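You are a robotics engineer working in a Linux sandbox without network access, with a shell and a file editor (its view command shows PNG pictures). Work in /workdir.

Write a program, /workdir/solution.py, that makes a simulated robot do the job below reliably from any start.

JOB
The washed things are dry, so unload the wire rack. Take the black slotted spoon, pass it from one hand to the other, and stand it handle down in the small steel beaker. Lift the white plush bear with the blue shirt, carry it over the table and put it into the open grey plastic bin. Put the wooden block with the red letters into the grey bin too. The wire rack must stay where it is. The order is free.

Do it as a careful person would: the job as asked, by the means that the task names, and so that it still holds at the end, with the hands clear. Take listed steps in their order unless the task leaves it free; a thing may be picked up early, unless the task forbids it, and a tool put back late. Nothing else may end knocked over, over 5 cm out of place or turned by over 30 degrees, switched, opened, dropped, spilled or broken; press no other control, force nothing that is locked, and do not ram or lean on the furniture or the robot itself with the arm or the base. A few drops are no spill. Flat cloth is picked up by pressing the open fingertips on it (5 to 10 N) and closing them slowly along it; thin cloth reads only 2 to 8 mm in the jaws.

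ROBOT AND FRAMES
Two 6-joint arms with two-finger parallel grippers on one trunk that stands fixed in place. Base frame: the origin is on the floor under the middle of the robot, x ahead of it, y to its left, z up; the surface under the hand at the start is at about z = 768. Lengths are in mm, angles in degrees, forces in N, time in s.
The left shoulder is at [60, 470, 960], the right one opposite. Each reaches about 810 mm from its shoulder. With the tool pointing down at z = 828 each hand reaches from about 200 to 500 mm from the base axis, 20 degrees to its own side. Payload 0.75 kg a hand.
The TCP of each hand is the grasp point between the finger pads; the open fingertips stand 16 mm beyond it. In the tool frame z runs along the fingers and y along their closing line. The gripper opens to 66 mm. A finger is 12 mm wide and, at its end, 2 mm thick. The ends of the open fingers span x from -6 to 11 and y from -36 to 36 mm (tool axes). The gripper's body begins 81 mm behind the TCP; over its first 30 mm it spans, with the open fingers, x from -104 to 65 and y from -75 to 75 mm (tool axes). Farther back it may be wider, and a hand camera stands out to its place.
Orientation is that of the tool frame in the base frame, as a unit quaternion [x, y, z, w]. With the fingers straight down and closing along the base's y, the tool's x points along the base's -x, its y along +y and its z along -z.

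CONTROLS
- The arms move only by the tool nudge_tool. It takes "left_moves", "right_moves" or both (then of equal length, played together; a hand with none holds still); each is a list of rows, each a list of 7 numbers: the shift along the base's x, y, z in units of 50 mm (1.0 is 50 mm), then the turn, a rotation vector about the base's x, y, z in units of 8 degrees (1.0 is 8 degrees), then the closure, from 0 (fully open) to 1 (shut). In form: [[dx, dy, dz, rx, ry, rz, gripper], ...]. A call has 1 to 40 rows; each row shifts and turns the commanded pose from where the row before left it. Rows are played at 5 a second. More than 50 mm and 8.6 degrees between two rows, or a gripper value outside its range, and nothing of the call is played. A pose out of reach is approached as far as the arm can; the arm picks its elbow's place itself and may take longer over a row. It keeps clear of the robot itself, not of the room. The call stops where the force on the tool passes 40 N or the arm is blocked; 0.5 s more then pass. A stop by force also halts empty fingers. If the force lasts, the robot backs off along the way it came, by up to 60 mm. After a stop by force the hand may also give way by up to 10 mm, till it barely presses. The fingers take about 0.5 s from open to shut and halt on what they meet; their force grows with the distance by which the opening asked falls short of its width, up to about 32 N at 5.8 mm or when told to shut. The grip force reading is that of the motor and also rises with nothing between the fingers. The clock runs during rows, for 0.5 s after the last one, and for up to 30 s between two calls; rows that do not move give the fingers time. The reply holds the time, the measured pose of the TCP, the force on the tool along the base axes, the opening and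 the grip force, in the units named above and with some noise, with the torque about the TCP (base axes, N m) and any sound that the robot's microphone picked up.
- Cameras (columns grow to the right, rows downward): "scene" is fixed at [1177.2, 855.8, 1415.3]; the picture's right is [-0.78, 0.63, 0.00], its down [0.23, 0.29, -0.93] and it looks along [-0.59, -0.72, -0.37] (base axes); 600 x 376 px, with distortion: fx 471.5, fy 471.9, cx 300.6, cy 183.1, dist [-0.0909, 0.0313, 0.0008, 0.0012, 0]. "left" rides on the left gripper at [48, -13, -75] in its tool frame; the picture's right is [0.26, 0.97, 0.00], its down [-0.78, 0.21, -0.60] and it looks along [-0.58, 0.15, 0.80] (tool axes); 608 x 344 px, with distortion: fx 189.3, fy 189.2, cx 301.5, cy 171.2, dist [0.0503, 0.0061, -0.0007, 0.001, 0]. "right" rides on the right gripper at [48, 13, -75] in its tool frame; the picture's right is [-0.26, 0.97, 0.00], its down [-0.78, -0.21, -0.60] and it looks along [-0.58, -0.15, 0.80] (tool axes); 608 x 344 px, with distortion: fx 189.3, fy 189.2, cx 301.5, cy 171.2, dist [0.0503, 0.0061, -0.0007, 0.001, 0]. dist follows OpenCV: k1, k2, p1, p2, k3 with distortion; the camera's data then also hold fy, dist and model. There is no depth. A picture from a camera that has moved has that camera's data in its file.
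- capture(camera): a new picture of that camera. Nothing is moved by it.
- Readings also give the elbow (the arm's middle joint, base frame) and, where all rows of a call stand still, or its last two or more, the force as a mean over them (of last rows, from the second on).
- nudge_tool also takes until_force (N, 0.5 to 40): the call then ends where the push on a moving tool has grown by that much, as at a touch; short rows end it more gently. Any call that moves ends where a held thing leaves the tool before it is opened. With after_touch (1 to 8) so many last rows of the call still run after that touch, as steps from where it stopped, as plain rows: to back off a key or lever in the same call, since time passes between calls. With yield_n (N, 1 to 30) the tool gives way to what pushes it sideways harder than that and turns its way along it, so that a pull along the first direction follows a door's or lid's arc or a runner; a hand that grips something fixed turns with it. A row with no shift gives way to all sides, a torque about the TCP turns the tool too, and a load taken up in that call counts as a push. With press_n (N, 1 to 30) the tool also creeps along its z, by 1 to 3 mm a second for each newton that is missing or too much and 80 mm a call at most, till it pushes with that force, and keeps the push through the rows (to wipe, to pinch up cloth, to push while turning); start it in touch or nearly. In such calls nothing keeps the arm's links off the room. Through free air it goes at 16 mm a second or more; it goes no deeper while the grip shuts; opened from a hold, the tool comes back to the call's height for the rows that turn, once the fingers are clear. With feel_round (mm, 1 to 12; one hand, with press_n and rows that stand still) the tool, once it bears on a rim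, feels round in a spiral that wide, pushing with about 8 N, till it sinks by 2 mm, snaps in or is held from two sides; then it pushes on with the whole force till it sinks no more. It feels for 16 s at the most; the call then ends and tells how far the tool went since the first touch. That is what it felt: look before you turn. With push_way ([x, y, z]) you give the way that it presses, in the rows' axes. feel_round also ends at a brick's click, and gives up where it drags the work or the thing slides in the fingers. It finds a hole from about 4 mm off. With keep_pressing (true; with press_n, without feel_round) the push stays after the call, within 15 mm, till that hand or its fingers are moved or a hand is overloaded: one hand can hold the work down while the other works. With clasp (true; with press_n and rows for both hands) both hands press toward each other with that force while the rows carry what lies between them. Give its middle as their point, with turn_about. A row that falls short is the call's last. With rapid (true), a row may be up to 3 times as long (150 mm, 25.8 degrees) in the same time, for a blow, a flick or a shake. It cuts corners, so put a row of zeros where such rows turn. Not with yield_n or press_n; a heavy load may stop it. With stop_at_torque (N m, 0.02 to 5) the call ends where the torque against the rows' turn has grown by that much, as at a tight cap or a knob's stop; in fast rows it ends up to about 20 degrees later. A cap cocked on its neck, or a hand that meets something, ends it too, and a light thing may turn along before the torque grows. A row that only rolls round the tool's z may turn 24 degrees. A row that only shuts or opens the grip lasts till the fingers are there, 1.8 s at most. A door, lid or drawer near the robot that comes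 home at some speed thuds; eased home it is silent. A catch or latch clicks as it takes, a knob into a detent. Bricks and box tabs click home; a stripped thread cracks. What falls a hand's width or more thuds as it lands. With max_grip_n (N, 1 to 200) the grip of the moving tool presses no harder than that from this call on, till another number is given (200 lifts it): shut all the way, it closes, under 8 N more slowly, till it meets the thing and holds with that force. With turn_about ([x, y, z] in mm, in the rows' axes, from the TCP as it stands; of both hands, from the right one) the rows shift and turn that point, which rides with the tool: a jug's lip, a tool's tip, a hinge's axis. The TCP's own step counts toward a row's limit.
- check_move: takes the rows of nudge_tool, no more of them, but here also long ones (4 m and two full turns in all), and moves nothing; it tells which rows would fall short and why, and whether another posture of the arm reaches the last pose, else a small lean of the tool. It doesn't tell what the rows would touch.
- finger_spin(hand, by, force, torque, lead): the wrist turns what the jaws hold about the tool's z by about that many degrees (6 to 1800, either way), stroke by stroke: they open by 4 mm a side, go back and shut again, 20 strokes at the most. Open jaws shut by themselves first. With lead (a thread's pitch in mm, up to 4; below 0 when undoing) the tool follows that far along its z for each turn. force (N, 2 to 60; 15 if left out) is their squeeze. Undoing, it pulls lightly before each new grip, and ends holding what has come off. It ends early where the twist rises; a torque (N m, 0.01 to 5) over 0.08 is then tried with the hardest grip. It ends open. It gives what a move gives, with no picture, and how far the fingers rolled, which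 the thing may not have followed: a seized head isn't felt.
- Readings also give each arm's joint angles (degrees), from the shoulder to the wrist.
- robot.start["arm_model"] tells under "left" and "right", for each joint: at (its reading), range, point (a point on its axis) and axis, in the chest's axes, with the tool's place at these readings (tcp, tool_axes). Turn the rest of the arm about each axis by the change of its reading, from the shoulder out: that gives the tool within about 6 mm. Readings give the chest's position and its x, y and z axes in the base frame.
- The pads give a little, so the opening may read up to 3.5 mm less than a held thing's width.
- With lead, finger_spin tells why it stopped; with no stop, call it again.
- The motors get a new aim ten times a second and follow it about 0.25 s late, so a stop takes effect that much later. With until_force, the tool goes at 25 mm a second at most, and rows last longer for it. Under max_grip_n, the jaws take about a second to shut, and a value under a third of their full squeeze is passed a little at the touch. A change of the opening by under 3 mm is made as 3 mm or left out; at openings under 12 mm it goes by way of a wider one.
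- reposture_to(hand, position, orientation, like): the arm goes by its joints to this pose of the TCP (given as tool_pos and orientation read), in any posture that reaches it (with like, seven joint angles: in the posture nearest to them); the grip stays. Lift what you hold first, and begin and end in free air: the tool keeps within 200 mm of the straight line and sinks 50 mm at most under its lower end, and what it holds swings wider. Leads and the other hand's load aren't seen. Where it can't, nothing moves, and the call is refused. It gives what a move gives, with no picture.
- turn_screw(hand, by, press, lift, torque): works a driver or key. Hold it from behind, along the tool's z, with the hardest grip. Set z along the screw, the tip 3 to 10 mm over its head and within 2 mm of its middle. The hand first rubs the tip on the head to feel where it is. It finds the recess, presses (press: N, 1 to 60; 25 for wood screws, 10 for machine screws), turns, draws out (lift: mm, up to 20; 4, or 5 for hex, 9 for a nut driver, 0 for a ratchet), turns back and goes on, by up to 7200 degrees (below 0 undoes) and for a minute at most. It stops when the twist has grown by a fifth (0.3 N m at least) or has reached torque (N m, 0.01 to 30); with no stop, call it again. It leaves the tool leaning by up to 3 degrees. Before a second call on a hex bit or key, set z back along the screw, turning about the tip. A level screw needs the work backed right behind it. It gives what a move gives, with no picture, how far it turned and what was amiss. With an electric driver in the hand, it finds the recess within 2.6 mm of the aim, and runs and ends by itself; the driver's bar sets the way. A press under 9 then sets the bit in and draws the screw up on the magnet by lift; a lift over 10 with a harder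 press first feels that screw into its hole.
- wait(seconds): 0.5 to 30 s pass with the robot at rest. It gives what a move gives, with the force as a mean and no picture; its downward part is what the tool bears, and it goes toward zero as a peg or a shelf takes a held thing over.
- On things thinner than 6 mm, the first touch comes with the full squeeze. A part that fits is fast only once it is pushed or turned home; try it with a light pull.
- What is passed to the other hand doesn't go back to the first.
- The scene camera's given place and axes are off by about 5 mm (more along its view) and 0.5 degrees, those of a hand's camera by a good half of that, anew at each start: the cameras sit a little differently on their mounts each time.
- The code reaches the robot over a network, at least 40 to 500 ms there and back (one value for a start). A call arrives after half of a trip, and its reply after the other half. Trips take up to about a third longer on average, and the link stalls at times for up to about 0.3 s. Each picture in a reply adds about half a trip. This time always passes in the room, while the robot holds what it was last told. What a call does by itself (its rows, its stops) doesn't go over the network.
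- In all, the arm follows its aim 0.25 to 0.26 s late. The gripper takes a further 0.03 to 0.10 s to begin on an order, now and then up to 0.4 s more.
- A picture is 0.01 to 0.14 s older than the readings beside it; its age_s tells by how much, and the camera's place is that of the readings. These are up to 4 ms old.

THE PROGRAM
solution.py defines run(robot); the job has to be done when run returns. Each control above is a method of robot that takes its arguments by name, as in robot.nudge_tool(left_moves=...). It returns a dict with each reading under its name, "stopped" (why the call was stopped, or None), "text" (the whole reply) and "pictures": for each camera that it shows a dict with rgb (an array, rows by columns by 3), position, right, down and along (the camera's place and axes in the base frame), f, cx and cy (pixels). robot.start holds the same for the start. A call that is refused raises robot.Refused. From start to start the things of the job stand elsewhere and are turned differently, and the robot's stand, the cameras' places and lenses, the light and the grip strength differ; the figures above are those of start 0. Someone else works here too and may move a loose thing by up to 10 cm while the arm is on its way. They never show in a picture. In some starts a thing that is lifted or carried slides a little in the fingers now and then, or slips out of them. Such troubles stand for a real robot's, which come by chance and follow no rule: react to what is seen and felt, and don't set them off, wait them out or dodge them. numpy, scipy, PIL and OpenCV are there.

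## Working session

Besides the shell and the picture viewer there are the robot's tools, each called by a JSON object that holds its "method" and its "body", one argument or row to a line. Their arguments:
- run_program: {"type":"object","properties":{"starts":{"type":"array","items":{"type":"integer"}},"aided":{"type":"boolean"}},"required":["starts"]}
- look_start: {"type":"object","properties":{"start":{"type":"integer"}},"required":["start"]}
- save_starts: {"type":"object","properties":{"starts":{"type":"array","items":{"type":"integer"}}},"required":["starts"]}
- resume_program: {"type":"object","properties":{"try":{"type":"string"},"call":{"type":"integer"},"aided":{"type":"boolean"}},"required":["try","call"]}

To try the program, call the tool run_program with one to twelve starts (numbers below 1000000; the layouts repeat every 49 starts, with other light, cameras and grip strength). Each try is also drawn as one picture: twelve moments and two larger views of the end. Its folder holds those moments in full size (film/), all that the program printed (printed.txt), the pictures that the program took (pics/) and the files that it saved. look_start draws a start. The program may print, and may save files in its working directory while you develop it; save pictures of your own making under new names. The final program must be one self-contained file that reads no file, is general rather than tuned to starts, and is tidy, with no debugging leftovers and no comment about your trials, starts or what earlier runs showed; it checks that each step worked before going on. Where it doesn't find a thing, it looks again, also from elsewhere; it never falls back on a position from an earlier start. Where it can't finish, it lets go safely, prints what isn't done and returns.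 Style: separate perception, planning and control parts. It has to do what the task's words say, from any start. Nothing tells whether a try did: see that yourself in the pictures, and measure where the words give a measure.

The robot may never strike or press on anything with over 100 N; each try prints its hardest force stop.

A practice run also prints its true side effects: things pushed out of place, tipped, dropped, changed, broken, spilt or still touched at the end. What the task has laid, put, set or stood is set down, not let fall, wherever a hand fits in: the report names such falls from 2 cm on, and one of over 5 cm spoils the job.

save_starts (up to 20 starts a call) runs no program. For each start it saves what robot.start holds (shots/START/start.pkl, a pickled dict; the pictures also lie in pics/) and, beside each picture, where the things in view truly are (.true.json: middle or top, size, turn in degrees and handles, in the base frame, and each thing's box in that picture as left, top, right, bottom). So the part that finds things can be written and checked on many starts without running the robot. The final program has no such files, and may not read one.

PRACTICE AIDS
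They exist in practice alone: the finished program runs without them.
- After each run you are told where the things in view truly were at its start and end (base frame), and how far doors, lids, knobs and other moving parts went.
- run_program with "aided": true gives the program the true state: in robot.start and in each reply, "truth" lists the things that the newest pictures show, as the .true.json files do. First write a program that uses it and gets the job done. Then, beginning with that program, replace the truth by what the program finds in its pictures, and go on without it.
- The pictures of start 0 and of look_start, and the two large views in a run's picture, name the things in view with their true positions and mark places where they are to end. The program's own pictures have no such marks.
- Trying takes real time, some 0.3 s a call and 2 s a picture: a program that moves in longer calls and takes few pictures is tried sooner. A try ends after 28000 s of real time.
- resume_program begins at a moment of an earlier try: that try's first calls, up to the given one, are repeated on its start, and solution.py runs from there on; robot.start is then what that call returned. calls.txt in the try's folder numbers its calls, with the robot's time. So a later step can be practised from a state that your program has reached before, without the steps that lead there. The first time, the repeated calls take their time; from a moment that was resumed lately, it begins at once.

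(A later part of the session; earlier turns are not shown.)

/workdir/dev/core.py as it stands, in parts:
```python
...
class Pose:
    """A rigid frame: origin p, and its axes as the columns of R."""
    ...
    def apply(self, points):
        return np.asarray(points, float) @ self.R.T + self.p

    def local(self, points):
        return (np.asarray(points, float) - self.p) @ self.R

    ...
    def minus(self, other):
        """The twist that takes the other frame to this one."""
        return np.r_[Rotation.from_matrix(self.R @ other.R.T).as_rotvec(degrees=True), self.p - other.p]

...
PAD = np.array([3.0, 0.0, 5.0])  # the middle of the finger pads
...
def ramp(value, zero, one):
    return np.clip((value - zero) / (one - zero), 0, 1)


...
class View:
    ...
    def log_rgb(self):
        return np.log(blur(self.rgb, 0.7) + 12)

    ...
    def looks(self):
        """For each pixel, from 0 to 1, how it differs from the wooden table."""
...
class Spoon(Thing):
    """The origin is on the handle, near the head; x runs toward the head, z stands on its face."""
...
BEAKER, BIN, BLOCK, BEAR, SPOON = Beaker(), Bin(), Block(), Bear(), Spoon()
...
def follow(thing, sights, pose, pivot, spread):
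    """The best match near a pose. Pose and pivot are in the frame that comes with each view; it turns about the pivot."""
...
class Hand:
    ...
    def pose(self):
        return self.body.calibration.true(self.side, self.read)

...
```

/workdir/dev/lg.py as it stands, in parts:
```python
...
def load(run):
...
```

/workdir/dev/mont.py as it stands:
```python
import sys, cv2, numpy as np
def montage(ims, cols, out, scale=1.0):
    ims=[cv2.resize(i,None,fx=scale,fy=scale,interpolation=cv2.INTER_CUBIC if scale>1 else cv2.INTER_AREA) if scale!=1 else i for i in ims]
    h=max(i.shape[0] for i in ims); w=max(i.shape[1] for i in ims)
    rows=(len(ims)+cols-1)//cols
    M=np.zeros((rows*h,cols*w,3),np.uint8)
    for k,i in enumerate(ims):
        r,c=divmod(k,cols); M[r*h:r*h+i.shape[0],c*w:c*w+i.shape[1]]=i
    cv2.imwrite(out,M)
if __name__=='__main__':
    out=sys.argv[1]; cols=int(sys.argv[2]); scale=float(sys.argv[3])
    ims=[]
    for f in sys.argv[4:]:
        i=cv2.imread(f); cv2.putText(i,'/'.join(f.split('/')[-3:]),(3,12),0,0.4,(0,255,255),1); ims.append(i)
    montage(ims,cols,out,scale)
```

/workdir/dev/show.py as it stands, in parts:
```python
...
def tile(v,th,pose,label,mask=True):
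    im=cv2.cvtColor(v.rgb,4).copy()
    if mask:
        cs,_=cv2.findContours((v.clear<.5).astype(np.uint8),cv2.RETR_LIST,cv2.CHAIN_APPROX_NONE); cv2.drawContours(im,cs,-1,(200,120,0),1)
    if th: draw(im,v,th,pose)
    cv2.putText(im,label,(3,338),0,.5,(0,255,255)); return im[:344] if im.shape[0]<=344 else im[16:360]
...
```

```bash
cd /workdir; cat runs/010_start2/printed.txt; ls runs/010_start2 runs/010_start2/film | head -60
```

```text
  [0 298s] take the spoon over left cost 0.1 gap 40 [-42  70 104 -98  32  15] z [ 21 -89 -41]
  [4 307s] held spoon c 0.83 s 0.26 v 0.17 fits [401.6   5.6 966.7] err [-1.3  3.6 -0.5 -0.8] change [ 5.  -7.1  0.4] tip [46.   0.4 -0.1] tilt 53/57
  [8 317s] eased left [ 0.4 -0.1 -0.3 -0.9  0.7 -2.3] F [-9.5 10.9  0.1]
  [10 319s] took left width 3.1 [-12.1   0.   79.8]
  [15 324s] held spoon c 0.83 s 0.45 v 0.79 fits [397.9   9.4 956.8] err [-4.2  1.8 -1.2  3.1] change [-10.6  -5.4  -0.8] tip [-41.9  39.1 172.3] tilt 45/51
  [17 327s] spot beaker c 0.52 s 1.00 v 1.00 fits [388.8 133.2 868. ] err [-9.3 -4.9  0.   0. ]
  [17 327s] stand the spoon in the beaker left cost 0.2 gap 40 [-37  60  77 -23  67 -48] z [-12 -37 -92]
  [21 332s] held spoon c 0.35 s 0.81 v 0.76 NO [ 377.8  144.2 1016.4] err [-13.5  -1.8   5.2 -10.6] change [2.1 5.2 4.5] tip [-25.   31.2 175.1] tilt 8/10
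  [21 332s] held spoon c 0.54 s 0.87 v 0.87 fits [ 374.8  144.1 1018.3] err [-16.7  -1.7   7.   11.5] change [ 1.7  2.7 10.1] tip [-27.7  29.3 172.6] tilt 10/10
  [21 332s] spot beaker c 0.56 s 1.00 v 1.00 fits [399.4 126.4 868. ] err [  1.3 -11.7   0.    0. ]
  [23 336s] spot beaker c 0.66 s 1.00 v 1.00 sure [395.5 138.1 868. ] err [-2.7  0.   0.   0. ]
  [23 336s] stand the spoon in the beaker left cost 0.1 gap 40 [-37  59  75 -20  68 -60] z [ -9 -33 -94]
  [27 339s] held spoon c 0.63 s 0.87 v 0.87 sure [ 388.   142.2 1017.5] err [-13.7 -12.9  12.3  -5.3] change [ 5.9  2.1 -3.6] tip [-20.8  12.2 172.8] tilt 10/6
  [27 339s] spot beaker c 0.64 s 1.00 v 1.00 sure [397.5 137.  868. ] err [-0.6 -1.   0.   0. ]
  [27 339s] stand the spoon in the beaker left cost 0.1 gap 40 [-38  59  75 -15  68 -74] z [ -6 -26 -96]
  [31 343s] held spoon c 0.67 s 0.83 v 0.81 sure [ 390.7  143.1 1020.2] err [ -7.3 -20.4  18.9 -12.3] change [ 5.9  3.  -1. ] tip [-14.3  -4.6 167.6] tilt 12/4
  [31 343s] spot beaker c 0.61 s 1.00 v 1.00 sure [397.3 138.8 868. ] err [-0.8  0.7  0.   0. ]
  [31 343s] stand the spoon in the beaker left cost 0.1 gap 40 [-40  58  74 -10  70 -91] z [ -5 -19 -98]
  [36 348s] held spoon c 0.55 s 0.83 v 0.84 fits [ 392.8  142.9 1012.5] err [  6.6 -29.6  19.2  -3.9] change [ 7.6  0.5 -3.7] tip [-13.3 -26.9 165.3] tilt 12/6
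  [36 348s] spot beaker c 0.64 s 1.00 v 1.00 sure [397.6 138.6 868. ] err [-0.5  0.6  0.   0. ]
  [36 348s] stand the spoon in the beaker left cost 0.1 gap 40 [ -40   56   71  -11   76 -102] z [-13 -15 -98]
  [41 354s] held spoon c 0.53 s 0.85 v 0.84 fits [ 397.2  143.7 1014.1] err [ 23.1 -34.5  17.9 -10.7] change [ 6.1  1.2 -3.8] tip [-12.6 -47.  161.8] tilt 11/11
  [41 354s] spot beaker c 0.62 s 1.00 v 1.00 sure [397.1 138.5 868. ] err [-1.   0.4  0.   0. ]
Trouble: the spoon and the beaker don't stay in line
  [43 357s] spot beaker c 0.61 s 1.00 v 1.00 sure [393.5 133.9 868. ] err [-4.6 -4.2  0.   0. ]
  [43 357s] stand the spoon in the beaker left cost 0.1 gap 40 [ -39   57   74  -16   74 -125] z [-17 -22 -96]
  [47 360s] held spoon c 0.39 s 0.81 v 0.81 NO [ 395.3  148.5 1020. ] err [ 51.2 -18.   20.9 -16.5] change [ 7.6  1.4 -4.3] tip [-14.3 -69.7 148.5] tilt 12/18
  [47 360s] held spoon c 0.51 s 0.87 v 0.88 fits [ 400.8  141.3 1036.1] err [ 56.9 -25.2  37.1 -27.5] change [ 3.2  1.2 -4.9] tip [ -4.  -65.5 136.2] tilt 8/18
  [47 360s] spot beaker c 0.58 s 1.00 v 1.00 fits [397.3 138.6 868. ] err [-0.8  0.5  0.   0. ]
  [49 364s] spot beaker c 0.63 s 1.00 v 1.00 sure [394.8 137.5 868. ] err [-3.3 -0.6  0.   0. ]
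  [49 364s] stand the spoon in the beaker left cost 0.1 gap 28 [ -39   57   78  -17   73 -118] z [-23 -19 -96]
  [53 367s] held spoon c 0.49 s 0.85 v 0.84 fits [ 392.6  146.6 1022. ] err [ 62.2 -32.9  45.9 -28.3] change [ 6.3  3.3 -1.3] tip [  3.7 -82.  121.6] tilt 12/19
  [53 367s] spot beaker c 0.60 s 1.00 v 1.00 sure [397.2 138.3 868. ] err [-1.   0.3  0.   0. ]
  [53 367s] stand the spoon in the beaker left cost 0.1 gap 26 [ -39   55   77  -21   75 -129] z [-30 -21 -93]
  [58 373s] held spoon c 0.39 s 0.85 v 0.87 NO [ 390.5  148.5 1017.8] err [ 77.4 -20.8  42.6  -9.8] change [ 8.2 -3.3  2.9] tip [  2.5 -98.3 108.6] tilt 13/26
  [58 373s] held spoon c 0.64 s 0.77 v 0.82 sure [ 397.9  139.8 1027.5] err [ 85.5 -29.3  52.7 -52.2] change [0.3 0.7 1.1] tip [ 18.4 -89.4 106.2] tilt 7/26
  [58 373s] spot beaker c 0.55 s 1.00 v 1.00 fits [398.5 138.2 868. ] err [0.4 0.1 0.  0. ]
  [60 375s] spot beaker c 0.65 s 1.00 v 1.00 sure [395.8 138.2 868. ] err [-2.3  0.1  0.   0. ]
  [60 375s] stand the spoon in the beaker left cost 0.1 gap 29 [ -39   56   82  -21   72 -129] z [-30 -20 -93]
  [64 378s] held spoon c 0.69 s 0.74 v 0.81 sure [ 388.8  148.9 1016.1] err [ 89.  -31.1  54.9  25.4] change [ 2.4 -7.7 -0.2] tip [  7.9 -95.6  98.5] tilt 7/27
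  [64 378s] spot beaker c 0.63 s 1.00 v 1.00 sure [397.4 138.8 868. ] err [-0.7  0.7  0.   0. ]
  [64 378s] stand the spoon in the beaker left cost 0.1 gap 29 [ -36   54   80  -27   76 -127] z [-39 -27 -88]
  [69 384s] held spoon c 0.65 s 0.74 v 0.82 sure [ 402.6  140.3 1018. ] err [ 99.5 -22.1  51.1 -53.3] change [ 3.7  6.  -2.2] tip [  14.9 -102.9   91.1] tilt 5/33
  [69 384s] spot beaker c 0.55 s 1.00 v 1.00 fits [399.  138.3 868. ] err [0.9 0.2 0.  0. ]
  [71 386s] spot beaker c 0.65 s 1.00 v 1.00 sure [395.5 137.5 868. ] err [-2.6 -0.5  0.   0. ]
Trouble: the spoon and the beaker don't stay in line
  [73 388s] spot beaker c 0.61 s 1.00 v 1.00 sure [394.4 136.  868. ] err [-3.7 -2.   0.   0. ]
  [73 388s] stand the spoon in the beaker left cost 0.1 gap 30 [ -37   54   82  -26   75 -123] z [-40 -23 -89]
  [77 392s] held spoon c 0.69 s 0.74 v 0.79 fits [ 387.3  150.3 1015.7] err [100.5 -28.9  55.5  25.8] change [ 2.4 -7.1 -0.7] tip [   2.  -108.6   81.4] tilt 7/32
  [77 392s] spot beaker c 0.52 s 1.00 v 1.00 fits [399.1 138.7 868. ] err [1.  0.6 0.  0. ]
  [79 395s] spot beaker c 0.64 s 1.00 v 1.00 sure [395.  138.2 868. ] err [-3.1  0.1  0.   0. ]
  [79 395s] stand the spoon in the beaker left cost 0.1 gap 29 [ -35   51   79  -31   80 -122] z [-48 -29 -83]
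  [84 399s] held spoon c 0.67 s 0.70 v 0.79 fits [ 400.4  140.8 1018.7] err [111.2 -19.3  51.5  36.5] change [ 5.3 -2.  -2.4] tip [  -4.4 -116.1   67.1] tilt 5/38
  [84 399s] spot beaker c 0.55 s 1.00 v 1.00 fits [398.6 138.8 868. ] err [0.5 0.7 0.  0. ]
  [86 402s] spot beaker c 0.64 s 1.00 v 1.00 sure [395.5 136.1 868. ] err [-2.6 -1.9  0.   0. ]
  [86 402s] stand the spoon in the beaker left cost 0.1 gap 27 [ -34   48   77  -35   83 -118] z [-56 -32 -77]
  [91 406s] held spoon c 0.69 s 0.66 v 0.73 fits [ 401.4  139.3 1020.1] err [119.2 -17.   50.9  46.7] change [ 4.8 -3.3 -2. ] tip [ -11.5 -121.3   50.6] tilt 6/43
  [91 406s] spot beaker c 0.49 s 1.00 v 1.00 fits [399.2 139.5 868. ] err [1.1 1.5 0.  0. ]
  [93 408s] spot beaker c 0.65 s 1.00 v 1.00 sure [394.8 138.7 868. ] err [-3.3  0.6  0.   0. ]
  [93 408s] stand the spoon in the beaker left cost 0.1 gap 23 [ -33   47   78  -40   85 -113] z [-62 -36 -70]
  [98 412s] held spoon c 0.71 s 0.60 v 0.64 fits [ 400.3  145.4 1020.3] err [127.1  -8.9  51.2  19.9] change [ 4.3 -1.4  0.1] tip [ -15.6 -124.8   33.8] tilt 4/47
  [98 412s] spot beaker c 0.64 s 1.00 v 1.00 sure [397.5 138.9 868. ] err [-0.6  0.9  0.   0. ]
  [98 412s] stand the spoon in the beaker left cost 0.1 gap 16 [ -32   46   82  -44   83 -105] z [-62 -42 -66]
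  [102 416s] held spoon c 0.63 s 0.53 v 0.55 fits [ 389.5  155.7 1015.2] err [129.3  -0.7  54.2   1.4] change [ 3.7 -1.5 -3.8] tip [ -25.6 -125.7   23.1] tilt 7/48
  [102 416s] spot beaker c 0.68 s 1.00 v 1.00 sure [396.2 138.9 868. ] err [-1.9  0.9  0.   0. ]
Trouble: the spoon and the beaker don't stay in line
  [104 420s] spot beaker c 0.60 s 1.00 v 1.00 sure [394.6 134.6 868. ] err [-3.5 -3.4  0.   0. ]
  [104 420s] stand the spoon in the beaker left cost 0.5 gap 13 [ -34   54  102  -81   56 -108] z [-23 -83 -50]
  [108 425s] held spoon c 0.57 s 0.62 v 0.53 fits [ 396.9  148.5 1013.2] err [ 105.1   91.6   32.5 -123. ] change [-2.5  2.7  2.9] tip [ -15.8 -126.7   28. ] tilt 10/59
  [108 425s] spot beaker c 0.55 s 1.00 v 1.00 fits [397.5 137.9 868. ] err [-0.6 -0.2  0.   0. ]
  [110 429s] spot beaker c 0.66 s 1.00 v 1.00 sure [395.5 139.9 868. ] err [-2.6  1.9  0.   0. ]
  [113 434s] eased left [ 0.4  0.4 -0.5 -1.2  0.2 -1.6] F [-11.2   8.6  -1.6]
  [115 437s] eased left [-0.2 -0.2  0.3  1.4 -0.2 -0.8] F [ 3.9 -0.6  6.9]
  [117 440s] eased left [ 0.   0.2  0.  -0.7  0.   0. ] F [ 1.8 -0.1  6.1]
  [119 443s] eased left [-0.   0.2  0.1 -1.6  0.2  1.4] F [3.9 0.4 4.7]
    [121] TRUTH slotted spoon [290.0, 36.0, 843.0] -> [282.0, 46.0, 773.0] -25.0 89
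  [126 449s] stands spoon c 0.35 s 0.28 v 0.47 NO [374.4 163.2 862.7] err [  87.9   99.8   93.8 -110.3]
Trouble: the spoon doesn't stand in the beaker
  [129 460s] spot spoon c 0.92 s 0.45 v 0.46 fits [282.4  61.  777.6] err [ -0.5   1.6   2.5 179.9]
  [130 460s] hint spoon c 0.92 s 0.45 v 0.46 fits [282.6  61.  778.5] err [  -0.5    1.5    3.2 -179.8]
  [132 464s] spot spoon c 0.84 s 0.97 v 1.00 sure [281.6  61.3 778.3] err [ -1.4   1.9   3.4 179.7]
  [132 464s] spot beaker c 0.95 s 1.00 v 1.00 sure [399.9 140.7 868. ] err [-0.2  1.6  0.   0. ]
  [132 464s] take the spoon left cost 9.7 gap -4 [-66  41  77  13  56  41] z [ 16   8 -98]
  [135 471s] confirm spoon c 0.78 s 0.80 v 0.88 sure [280.7  62.4 778.6] err [ -2.3   3.    3.7 179.3]
  [139 476s] confirm spoon c 0.88 s 0.78 v 0.87 sure [281.2  62.2 778.7] err [ -1.8   2.8   3.9 179.4]
    [140] TRUTH wire rack [422.0, -115.0, 823.0] -> [422.0, -112.0, 823.0] -93.0 0
  [142 482s] eased left [-0.4 -0.2 -0.1  0.9 -1.6 -0.2] F [-0.4 -2.5  4.8]
    [143] TRUTH slotted spoon [282.0, 46.0, 773.0] -> [285.0, 53.0, 773.0] -30.0 89
    [143] TRUTH wire rack [421.0, -111.0, 823.0] -> [410.0, -101.0, 823.0] -93.0 0
  [143 484s] took left width 8.1 [-15.8   0.    7.7]
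    [144] TRUTH wire rack [410.0, -101.0, 823.0] -> [395.0, -90.0, 823.0] -104.0 0
  [147 493s] spot beaker c 0.58 s 1.00 v 1.00 fits [396.9 136.3 868. ] err [-3.3 -2.7  0.   0. ]
  [147 493s] stand the spoon in the beaker left cost 3.9 gap 4 [ -23   37  104 -113   86  -24] z [   0 -100    9]
  [151 504s] held spoon c 0.06 s 0.02 v 0.11 NO [ 399.4  144.  1012.7] err [ -0.4  12.9 -10.3 171.3] change [ 1.   0.  -1.7] tip [-116.3    2.5   -3.1] tilt 2/47
  [151 504s] held spoon c 0.07 s 0.02 v 0.11 NO [ 400.   143.4 1012.8] err [   0.3   12.4  -10.2 -178.1] change [ 2.5  0.4 -1.3] tip [-116.3    1.5   -1.9] tilt 2/47
Trouble: the spoon is not to be seen in the left hand
False
cpu 18 s
runs/010_start2:
calls.txt
film
film.png
log.pkl
pics
printed.txt
solution.py

runs/010_start2/film:
00_0s.png
01_45s.png
02_66s.png
03_91s.png
04_118s.png
05_160s.png
06_189s.png
07_243s.png
08_307s.png
09_381s.png
10_448s.png
11_505s.png
```

View /workdir/runs/010_start2/film.png

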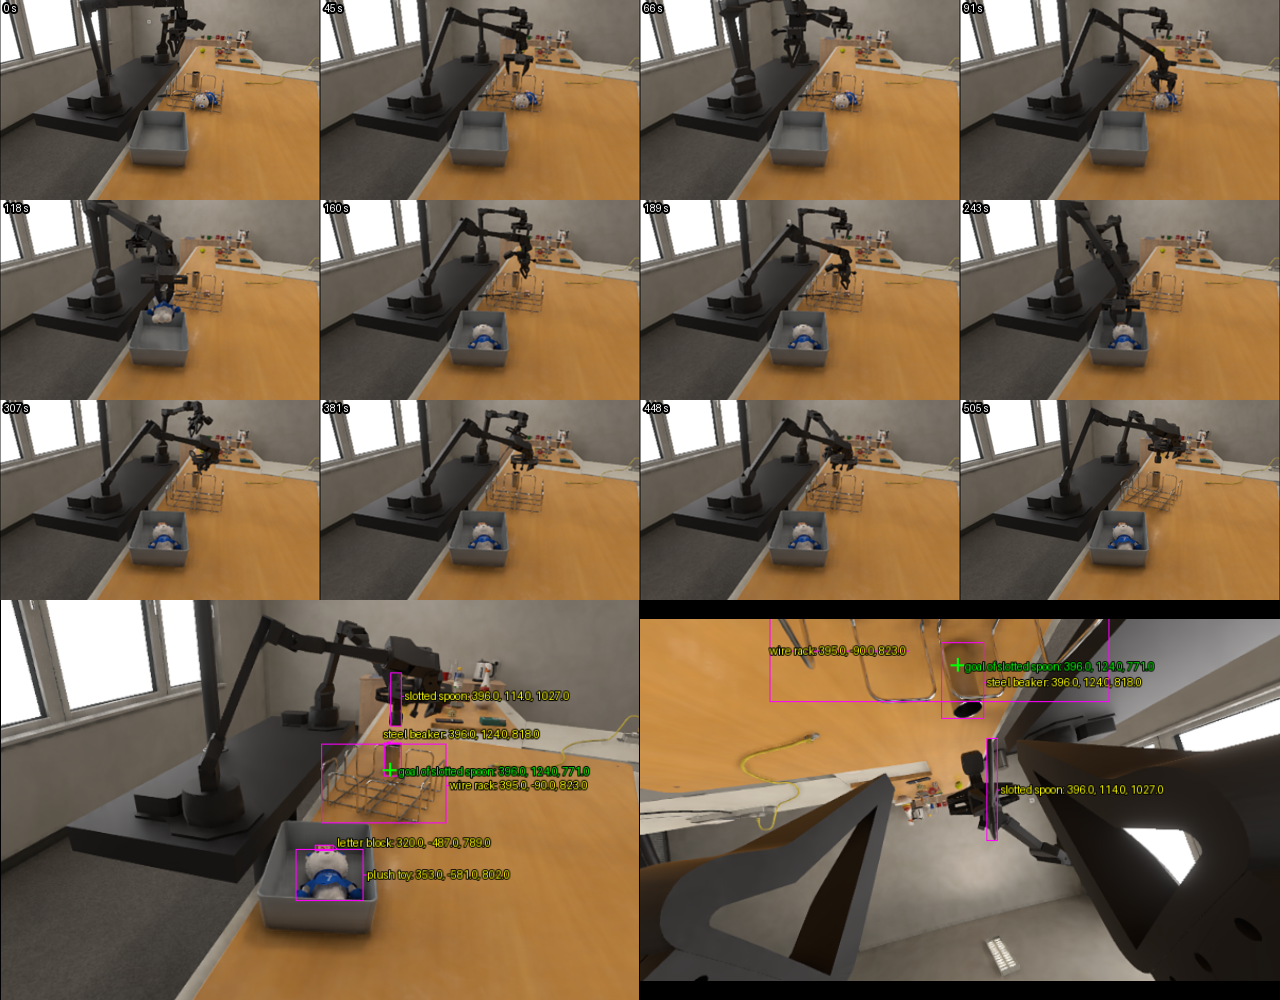

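```bash
cd /workdir; python dev/show.py 010_start2 4 6 9 11 15 21 27 2>&1 | tail -3; cat runs/010_start2/calls.txt | sed -n 118,150p | cut -c1-150
```

```text
    if not es: v=[v for v in V if v.n==n][0]; ims.append(tile(v,None,None,'%d %s'%(n,v.side))); continue
                 ~~~~~~~~~~~~~~~~~~~~~~~~^^^
IndexError: list index out of range
118 297.6 s nudge_tool
119 301.6 s nudge_tool
120 307.1 s nudge_tool
121 307.4 s capture
122 307.9 s capture
123 311.1 s nudge_tool
124 312.2 s nudge_tool
125 312.5 s capture
126 316.7 s nudge_tool
127 316.9 s capture
128 318.9 s nudge_tool
129 319.2 s capture
130 322.1 s nudge_tool
131 324.0 s nudge_tool
132 324.3 s capture
133 324.8 s capture
134 327.2 s nudge_tool
135 327.5 s capture
136 330.8 s nudge_tool
137 332.0 s nudge_tool
138 332.3 s capture
139 332.8 s capture
140 335.7 s nudge_tool
141 335.9 s capture
142 337.7 s nudge_tool
143 338.9 s nudge_tool
144 339.1 s capture
145 339.6 s capture
146 341.8 s nudge_tool
147 343.0 s nudge_tool
148 343.2 s capture
149 343.7 s capture
150 345.9 s nudge_tool
```

```bash
cd /workdir; python dev/show.py 010_start2 4 7 9 11 15 21 27 2>&1 | tail -3
```

```text
(no output)
```

View /workdir/view/a.png

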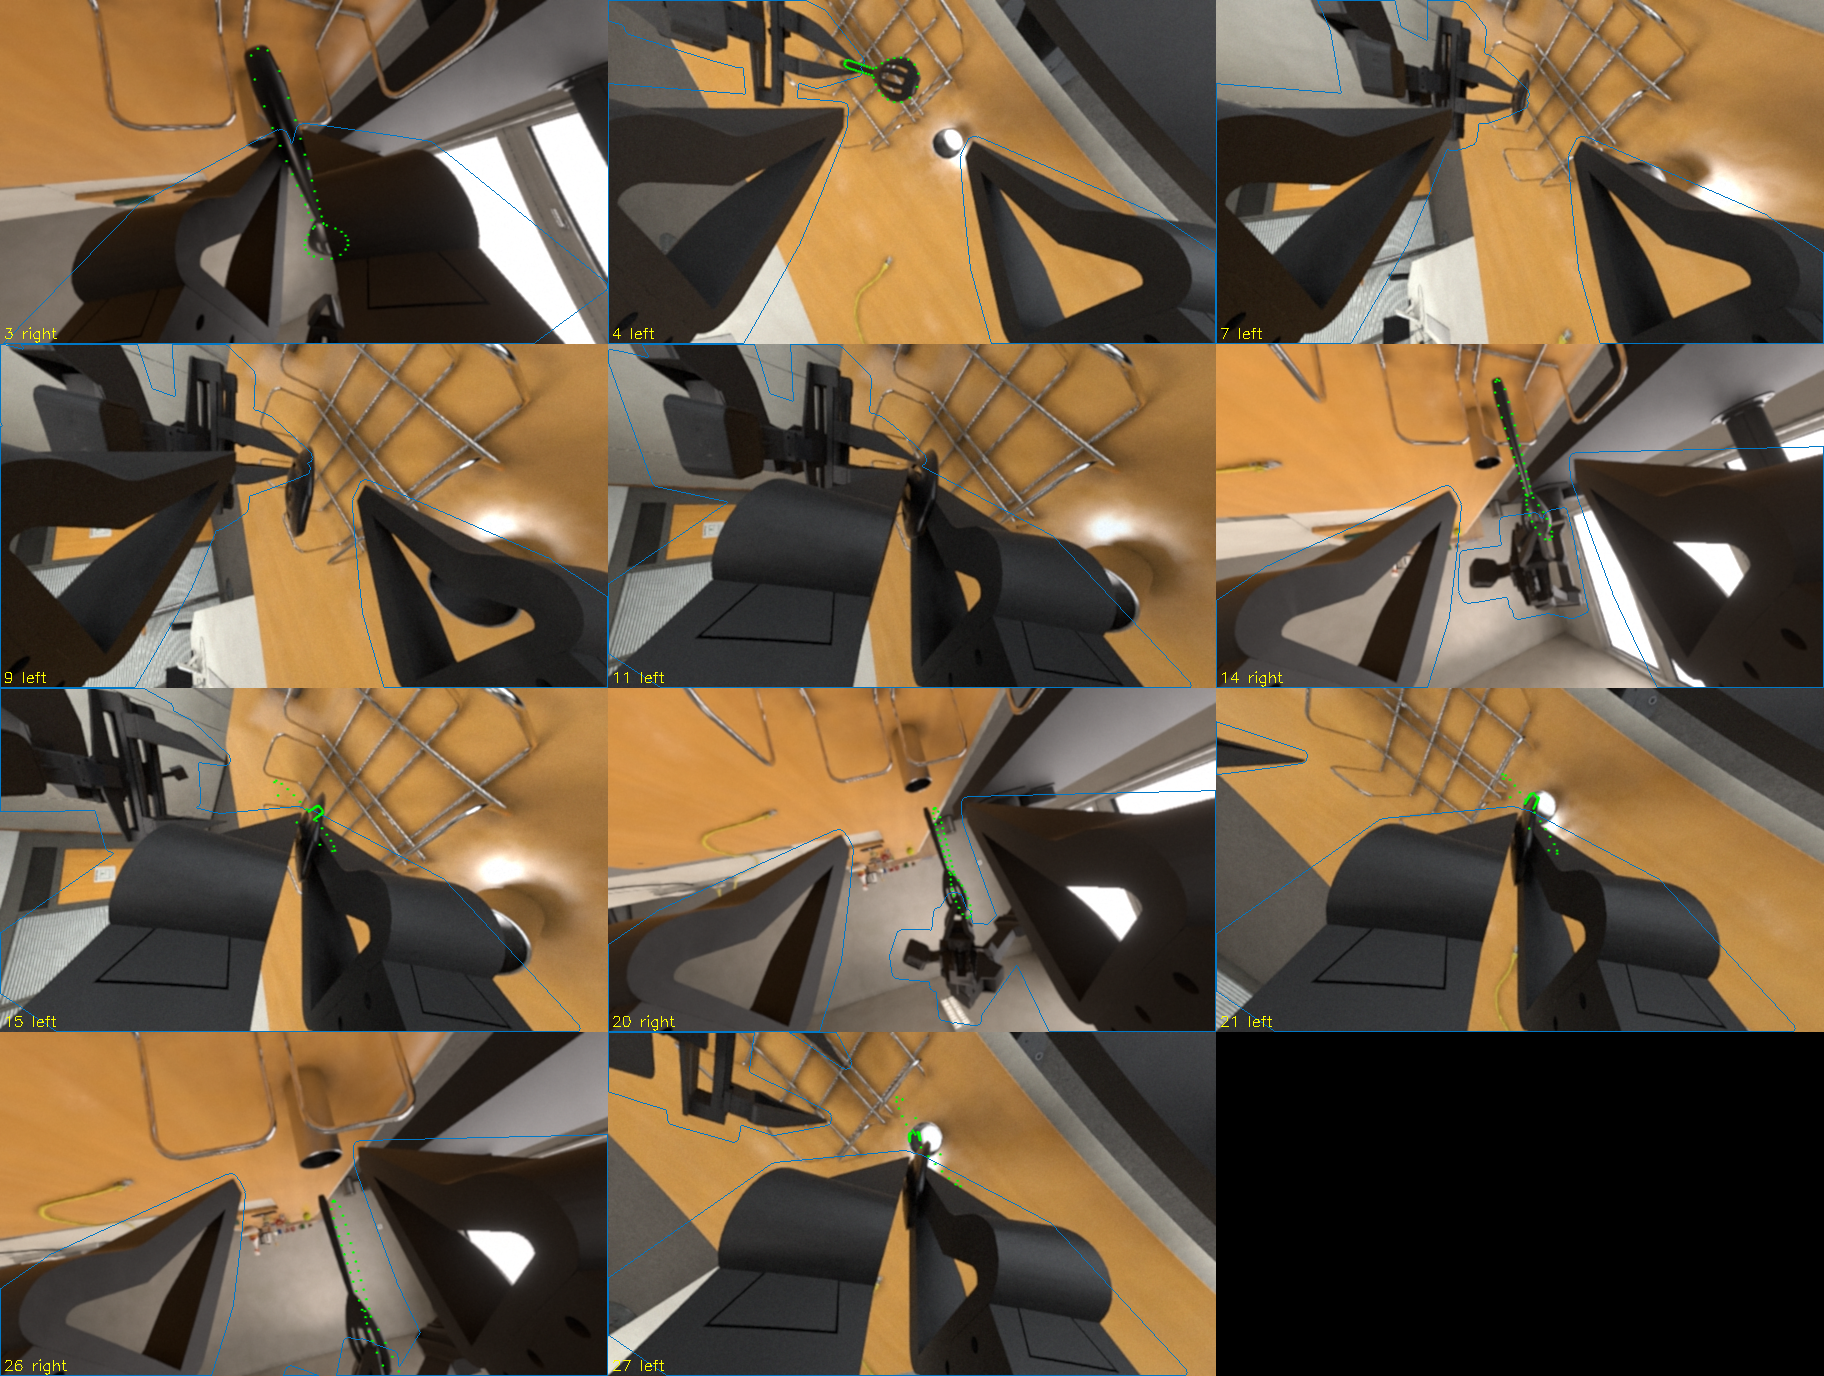

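```bash
cd /workdir; cat dev/ds.py; sed -n 1,40p dev/t_find.py; cat dev/fake.py
```

```text
import sys; sys.path.insert(0,'/workdir/dev')
from lg import *
def set0():
    out=[]
    for o in pickle.load(open('/workdir/dev/set0.pkl','rb')):
        v=View(o['pic'],Pose(*o['pose'])); v.side=o['side']; v.s=o['s']; v.rack=Pose(*o['rack']); v.W=Pose(*o['W']); v.T=o['T']; v.name='%d%s'%(v.s,v.side[0])
        v.clear=np.unpackbits(o['clear'])[:v.clear.size].reshape(v.clear.shape).astype(np.float32)
        out.append(v)
    return out
import sys; sys.path.insert(0,'/workdir/dev')
from ds import *
def true_pose(th,T,W):
    n={'beaker':'steel beaker','bin':'grey toy bin','block':'letter block','spoon':'slotted spoon','bear':'plush toy'}[th.name]
    if n not in T: return None
    t=T[n]; c=np.array(t['centre'])
    if th is BEAR:
        k=np.array(t['corners']); ax=unit(flat(k[:2].mean(0)-k[2:].mean(0))); return W@Pose(c+ax*5,turn([0,0,yaw_of(ax)]))
    if th is SPOON: return W@Pose(c+4*heading(t['yaw']+90),turn([0,0,t['yaw']-90]))
    if th is not BLOCK: c[2]=TABLE+th.rest
    return W@Pose(c,turn([0,0,t['yaw']]))
def draw(im,v,th,pose,col=(0,255,0)):
    eye=pose.local(v.pose.p)[None,None]
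    for look,i,o,w in th.probes(eye,np.full((1,1,1),1.5)):
        if np.max(w)<=0: continue
        for u in v.project(pose.apply(((i+o)/2 if th is not BLOCK else i).reshape(-1,3))): cv2.circle(im,(int(u[0]*16),int(u[1]*16)),10,col,-1,16,4)
def err(th,f,t):
    dy=yaw_of(f.R[:,0])-yaw_of(t.R[:,0]); dy=(dy+th.period/2)%th.period-th.period/2 if th.period else 0
    return np.r_[f.p-t.p,dy]
if __name__=='__main__':
    S=set0(); th={t.name:t for t in (BEAKER,BIN,BLOCK,BEAR,SPOON)}[sys.argv[1]]; sides=sys.argv[2]; rad=float(sys.argv[3]); rng=np.random.default_rng(1); ims=[]; E=[]; t0=time.time()
    for v in S:
        if v.side[0] not in sides: continue
        t=true_pose(th,v.T,v.W)
        if t is None: continue
        shown=Search(th,[(v,t)]).contrast(np.zeros((1,6)),1.5)[1][0][0]
        f=find(th,[v],t.p+rng.uniform(-.5,.5,3)*rad,rad); e=err(th,f.pose,t); ok=norm(e[:2])<25 and abs(e[3])<20
        E.append([shown,f.sure,ok,f.contrast,*e])
        if (f.sure and not ok) or (shown>.6 and not f.sure):
            print(v.name,'%.2f %.2f %.2f'%(shown,f.shown,f.contrast),f.sure,e)
            im=cv2.cvtColor(v.rgb,4).copy(); draw(im,v,th,f.pose); draw(im,v,th,t,(255,0,255)); cv2.putText(im,v.name,(3,338),0,.5,(0,255,255)); ims.append(im)
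    E=np.array(E); g=(E[:,1]>0)&(E[:,2]>0); np.set_printoptions(precision=2)
    print(th.name,len(E),'visible',(E[:,0]>.6).sum(),'good',g.sum(),'false',((E[:,1]>0)&(E[:,2]==0)).sum(),'contrast',np.percentile(E[g,3],[5,50,95]),'wrong',np.percentile(E[E[:,2]==0,3],[50,90,100]) if (E[:,2]==0).any() else '','err',E[g,4:].mean(0),E[g,4:].std(0),'time %.2f'%((time.time()-t0)/len(E)))
    if ims: montage(ims[:9],3,'/workdir/view/a.png')
# a kinematic stand-in for the robot, to test planning on all layouts
import sys; sys.path.insert(0,'/workdir/dev')
from t_find import *
import core, geo
class Fake:
    Refused=KeyError
    def __init__(s,st): s.start=st
def dbg(what,*a):
    if isinstance(a[0],Planner):
        pl,cost,path,bulk,ob=a
        R.append('%s %.1f/%.0f/%.0f'%(what.split()[0],cost,min(bulk.gap(p,ob) for p in path),tilt_of(-path[-1].R[:,2])))
core.DEBUG=dbg
def vp(b,h,pts,d,leans):
    frame=b.view(h.side,b.robot.start['pictures'][h.side],own_only=True)
    p=h.plan.viewpoint(h.pose,h.bulk,frame,pts,d,leans,b.obstacles(h),()); h.read=p
    R[-1]+='@%.0f'%norm((p@camera_mount(h.side)).p-pts.mean(0))
for s in eval(sys.argv[1]):
    R=[]; t0=time.time(); st=geo.start(s); T=geo.truth(s); b=Body(Fake(st)); r,l=b.hands['right'],b.hands['left']
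    b.rack=Pose(at_height(T['wire rack']['centre'],TABLE),turn([0,0,-1]))
    for th in (BIN,BEAKER): 
        t=true_pose(th,T,Pose())
        b.places[th]=t or Pose([560,-600,843],turn([0,0,s*40]))
    b.places[BEAR]=b.rack@Pose([53,-59,38],turn([0,0,59])); b.places[BLOCK]=b.rack@Pose([60,80,17]); b.places[SPOON]=b.rack@Pose([-126,19,12],turn([0,0,187])@turn([0,7.5,0]))
    try:
        l.read=l.plan.lookout(b.rack.p); R.append('out %.1f %.1f'%(l.plan.strain(l.read),r.plan.strain(r.plan.lookout(b.rack.p))))
        vp(b,r,b.rack.apply(RACK_POINTS*[1,1,0]),400,BIN.leans)
        for th in (BEAR,BLOCK,SPOON):
            r.width=66; r.thing=None; l.read=l.plan.lookout(b.rack.p)
            above,g=r.plan.grasp(r.pose,th,b.places[th],th.grips(),b.obstacles(r,but=[th]))
            r.read=g; r.thing=th; r.held=th.seated(g.inv()@b.places.pop(th)); r.width={BEAR:12,BLOCK:33,SPOON:8}[th]
            r.read=r.plan.lift(g,r.bulk,b.obstacles(r))[1]
            if th is not SPOON:
                box=b.places[BIN]; berths=[(at_height(box.apply(spot),TABLE+BIN.floor),yaw_of(box.R[:,0])+yaw) for spot,yaw in th.berths()]
                a,d=r.plan.drop_off(r.pose,r.bulk,th,r.held,berths,range(-32,33,8),b.obstacles()); b.places[th]=d@r.held; r.read=a
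                if th is BEAR: vp(b,l,box.apply(BIN.skin),BIN.distance,(30,45,55))
        offer,flip=l.plan.handover(r.plan,r.held,b.obstacles()); sp=offer@r.held; g=l.plan.receive(sp,flip)[-1]
        R.append('flip%d %s'%(flip,sp.p.round())); l.read=g; r.read=backed(offer,110); r.thing=None; r.width=66
        vp(b,r,b.places[BEAKER].apply(BEAKER.skin*[1,1,2]+100*UP),380,(40,50,60))
        l.plan.insertion(g,Bulk(5),g.inv()@sp,b.places[BEAKER].p,b.obstacles())
    except Trouble as e: R.append('TROUBLE %s'%e)
    print(s,b.places[BIN].p[:2].round(),' | '.join(R),'%.1fs'%(time.time()-t0))
```

```bash
cd /workdir; cat dev/lg.py; cat > dev/t_held.py <<'EOF'
import sys; sys.path.insert(0,'/workdir/dev')
from show import *
import core
log,V=load('010_start2')
raw=pickle.load(open('/workdir/runs/010_start2/log.pkl','rb'))
S=raw[3]
st=S[10]; held=Pose(*st['hands']['left'][3])
print('seated',held.p,held.apply(SPOON.end))
core.Spoon.plain=False
ims=[]
sights=[]
for v,r in zip(V,raw[1]):
    if v.side=='right' and v.n in (14,20,26,30,35,40,46,52,57):
        red=v.log_rgb[...,0]; 
        v.looks['dark']=ramp(red,np.log(120),np.log(50)).astype(np.float32)
        sights.append((v,Pose(*r['hands']['left'][:2])))
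f=follow(SPOON,sights,held,PAD,[15,15,15,6,4,6]); print(f.contrast,f.pose.p,f.pose.apply(SPOON.end),f.pose.local(PAD),f.pose.minus(held)); print(f.pose.R.round(2))
for v,b in sights: ims.append(tile(v,SPOON,b@f.pose,str(v.n)))
montage(ims,3,'/workdir/view/a.png')
EOF
python dev/t_held.py
```

```text
import sys,pickle,glob,time; sys.path.insert(0,'/workdir/dev')
from core import *
from mont import montage
np.set_printoptions(precision=1,suppress=True,linewidth=200)
def load(run):
    if not run.startswith('/'): run='/workdir/runs/'+run
    log,V=pickle.load(open(run+'/log.pkl','rb'))[:2]; out=[]
    for d in V:
        rep=log[d['n']][2]
        if d['side'] not in rep.get('pictures',{}): rep=log[0][2]
        v=View(rep['pictures'][d['side']],Pose(*d['pose'])); v.side=d['side']; v.n=d['n']; v.fitted=d['fitted']
        v.rack=Pose(*d['rack']) if d['rack'] else None; v.hands={h:(Pose(p,R),w) for h,(p,R,w) in d['hands'].items()}
        v.clear=np.unpackbits(d['clear'])[:v.clear.size].reshape(v.clear.shape).astype(np.float32); v.truth=rep.get('truth'); out.append(v)
    return log,out
def gridimg(M,A,B,sc=3,step=20,label=''):
    im=cv2.resize((np.clip(M,0,1)*255).astype(np.uint8),None,fx=sc,fy=sc,interpolation=cv2.INTER_LINEAR)
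    if im.ndim==2: im=cv2.cvtColor(im,8)
    for a in range(int(np.ceil(A[0]/step))*step,int(A[-1]),step):
        r=int(((a-A[0])/(A[1]-A[0])+.5)*sc); cv2.line(im,(0,r),(2000,r),(0,110,0),1); cv2.putText(im,str(a),(0,r),0,.35,(0,255,255))
    for b in range(int(np.ceil(B[0]/step))*step,int(B[-1]),step):
        r=int(((b-B[0])/(B[1]-B[0])+.5)*sc); cv2.line(im,(r,0),(r,2000),(0,110,0),1); cv2.putText(im,str(b),(r,10),0,.35,(0,255,255))
    cv2.putText(im,label,(im.shape[1]-70,im.shape[0]-8),0,.7,(0,255,255),2); return imTraceback (most recent call last):
  File "/workdir/dev/t_held.py", line 7, in <module>
    st=S[10]; held=Pose(*st['hands']['left'][3])
                   ~~~~^^^^^^^^^^^^^^^^^^^^^^^^^
TypeError: core.Pose() argument after * must be an iterable, not NoneType
```

View /workdir/view/a.png

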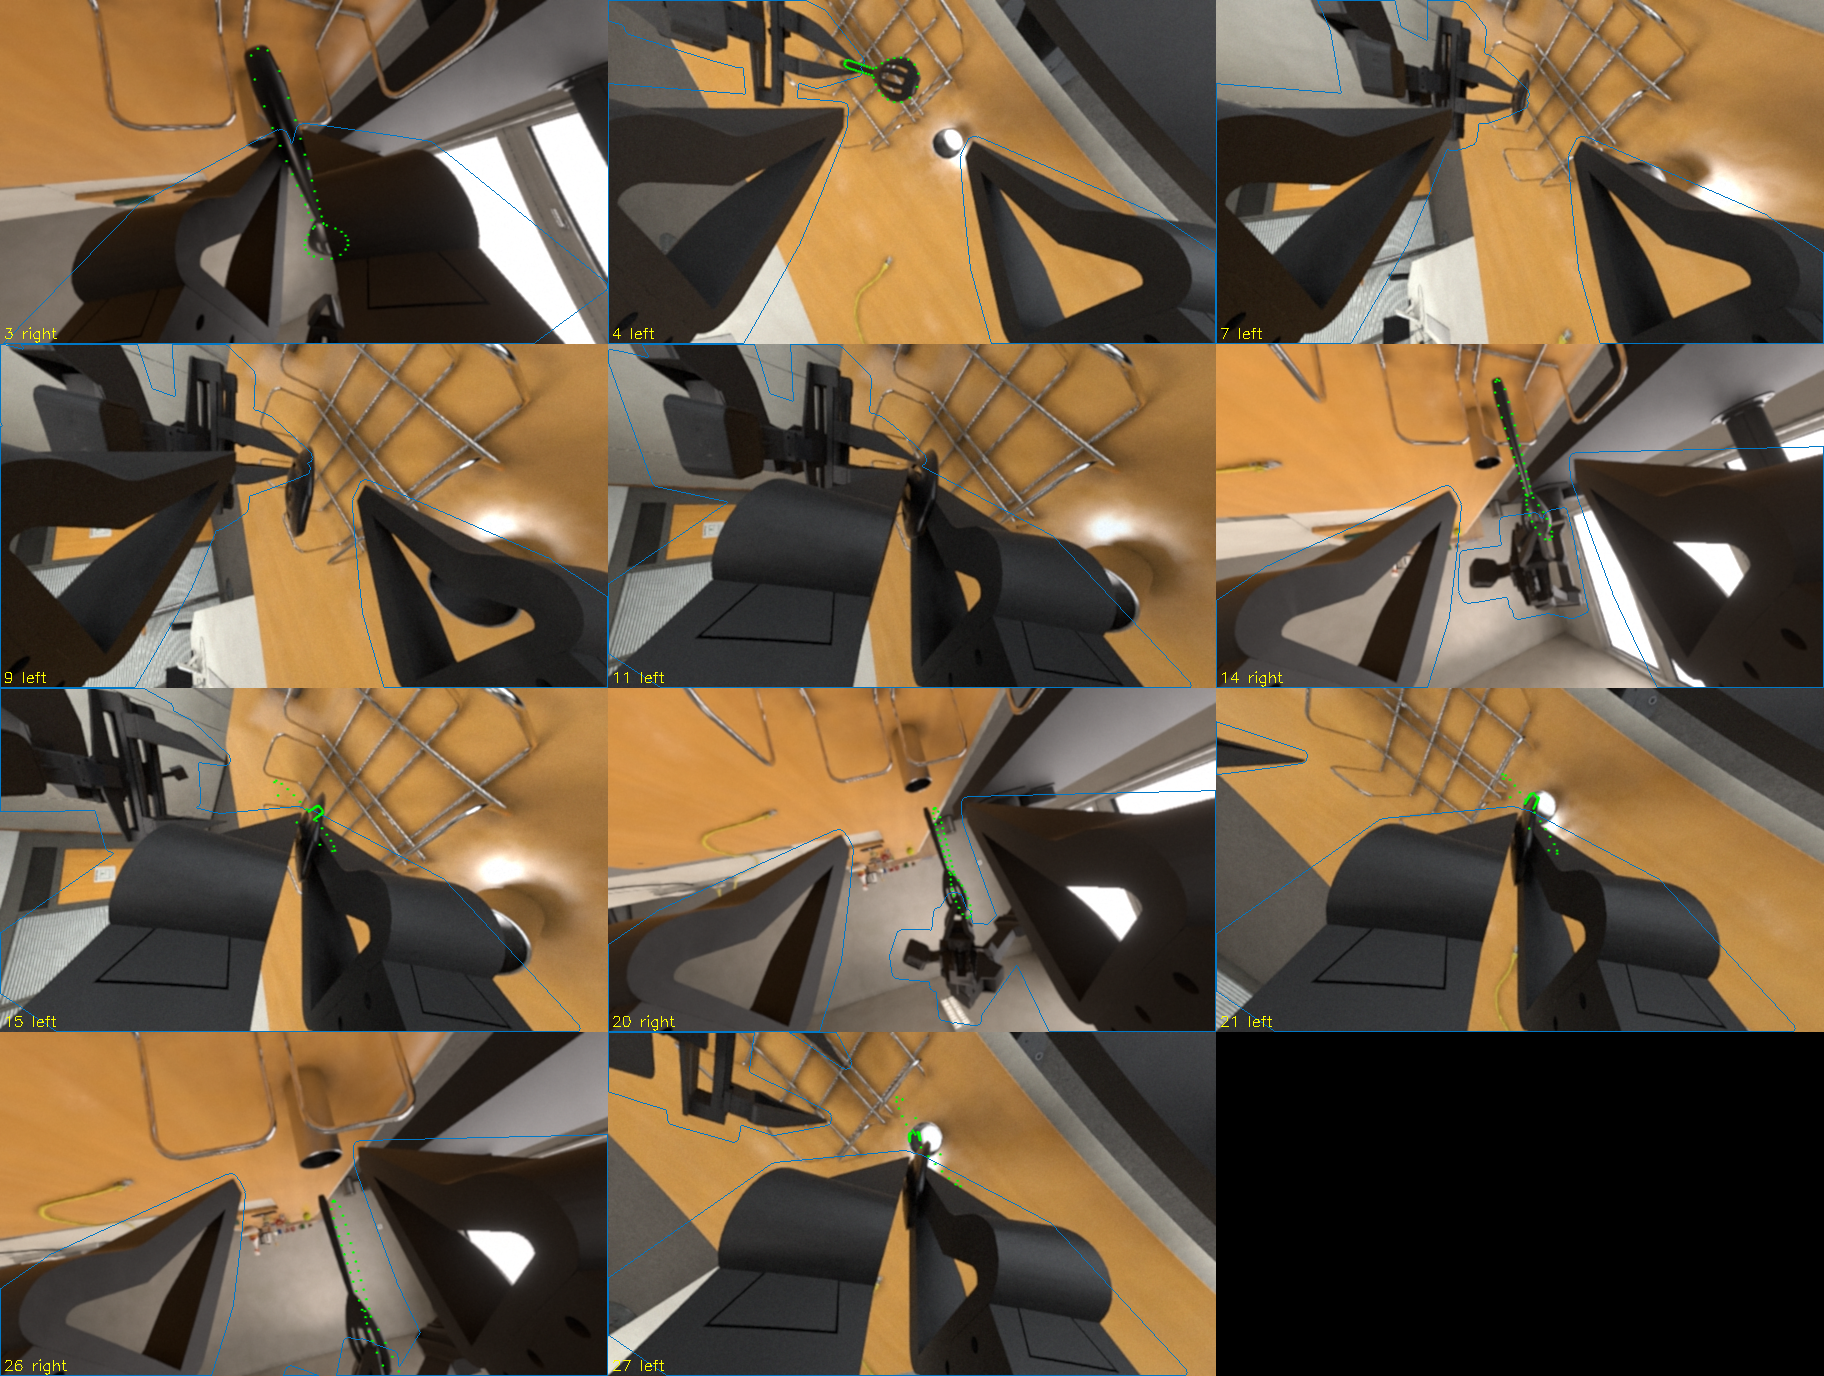

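```bash
cd /workdir; sed -i 's/S\[10\]/S[12]/' dev/t_held.py; python dev/t_held.py
```

```text
seated [-12.1   0.   79.8] [-30.5   5.1 178. ]
0.6302597403526307 [-15.9  21.1  79.4] [-42.6  36.4 174.5] [79.   2.5  9. ] [-12.6  -1.8  28.5  -3.8  21.1  -0.5]
[[ 0.3  0.8 -0.5]
 [-0.1 -0.5 -0.9]
 [-0.9  0.3  0. ]]
```

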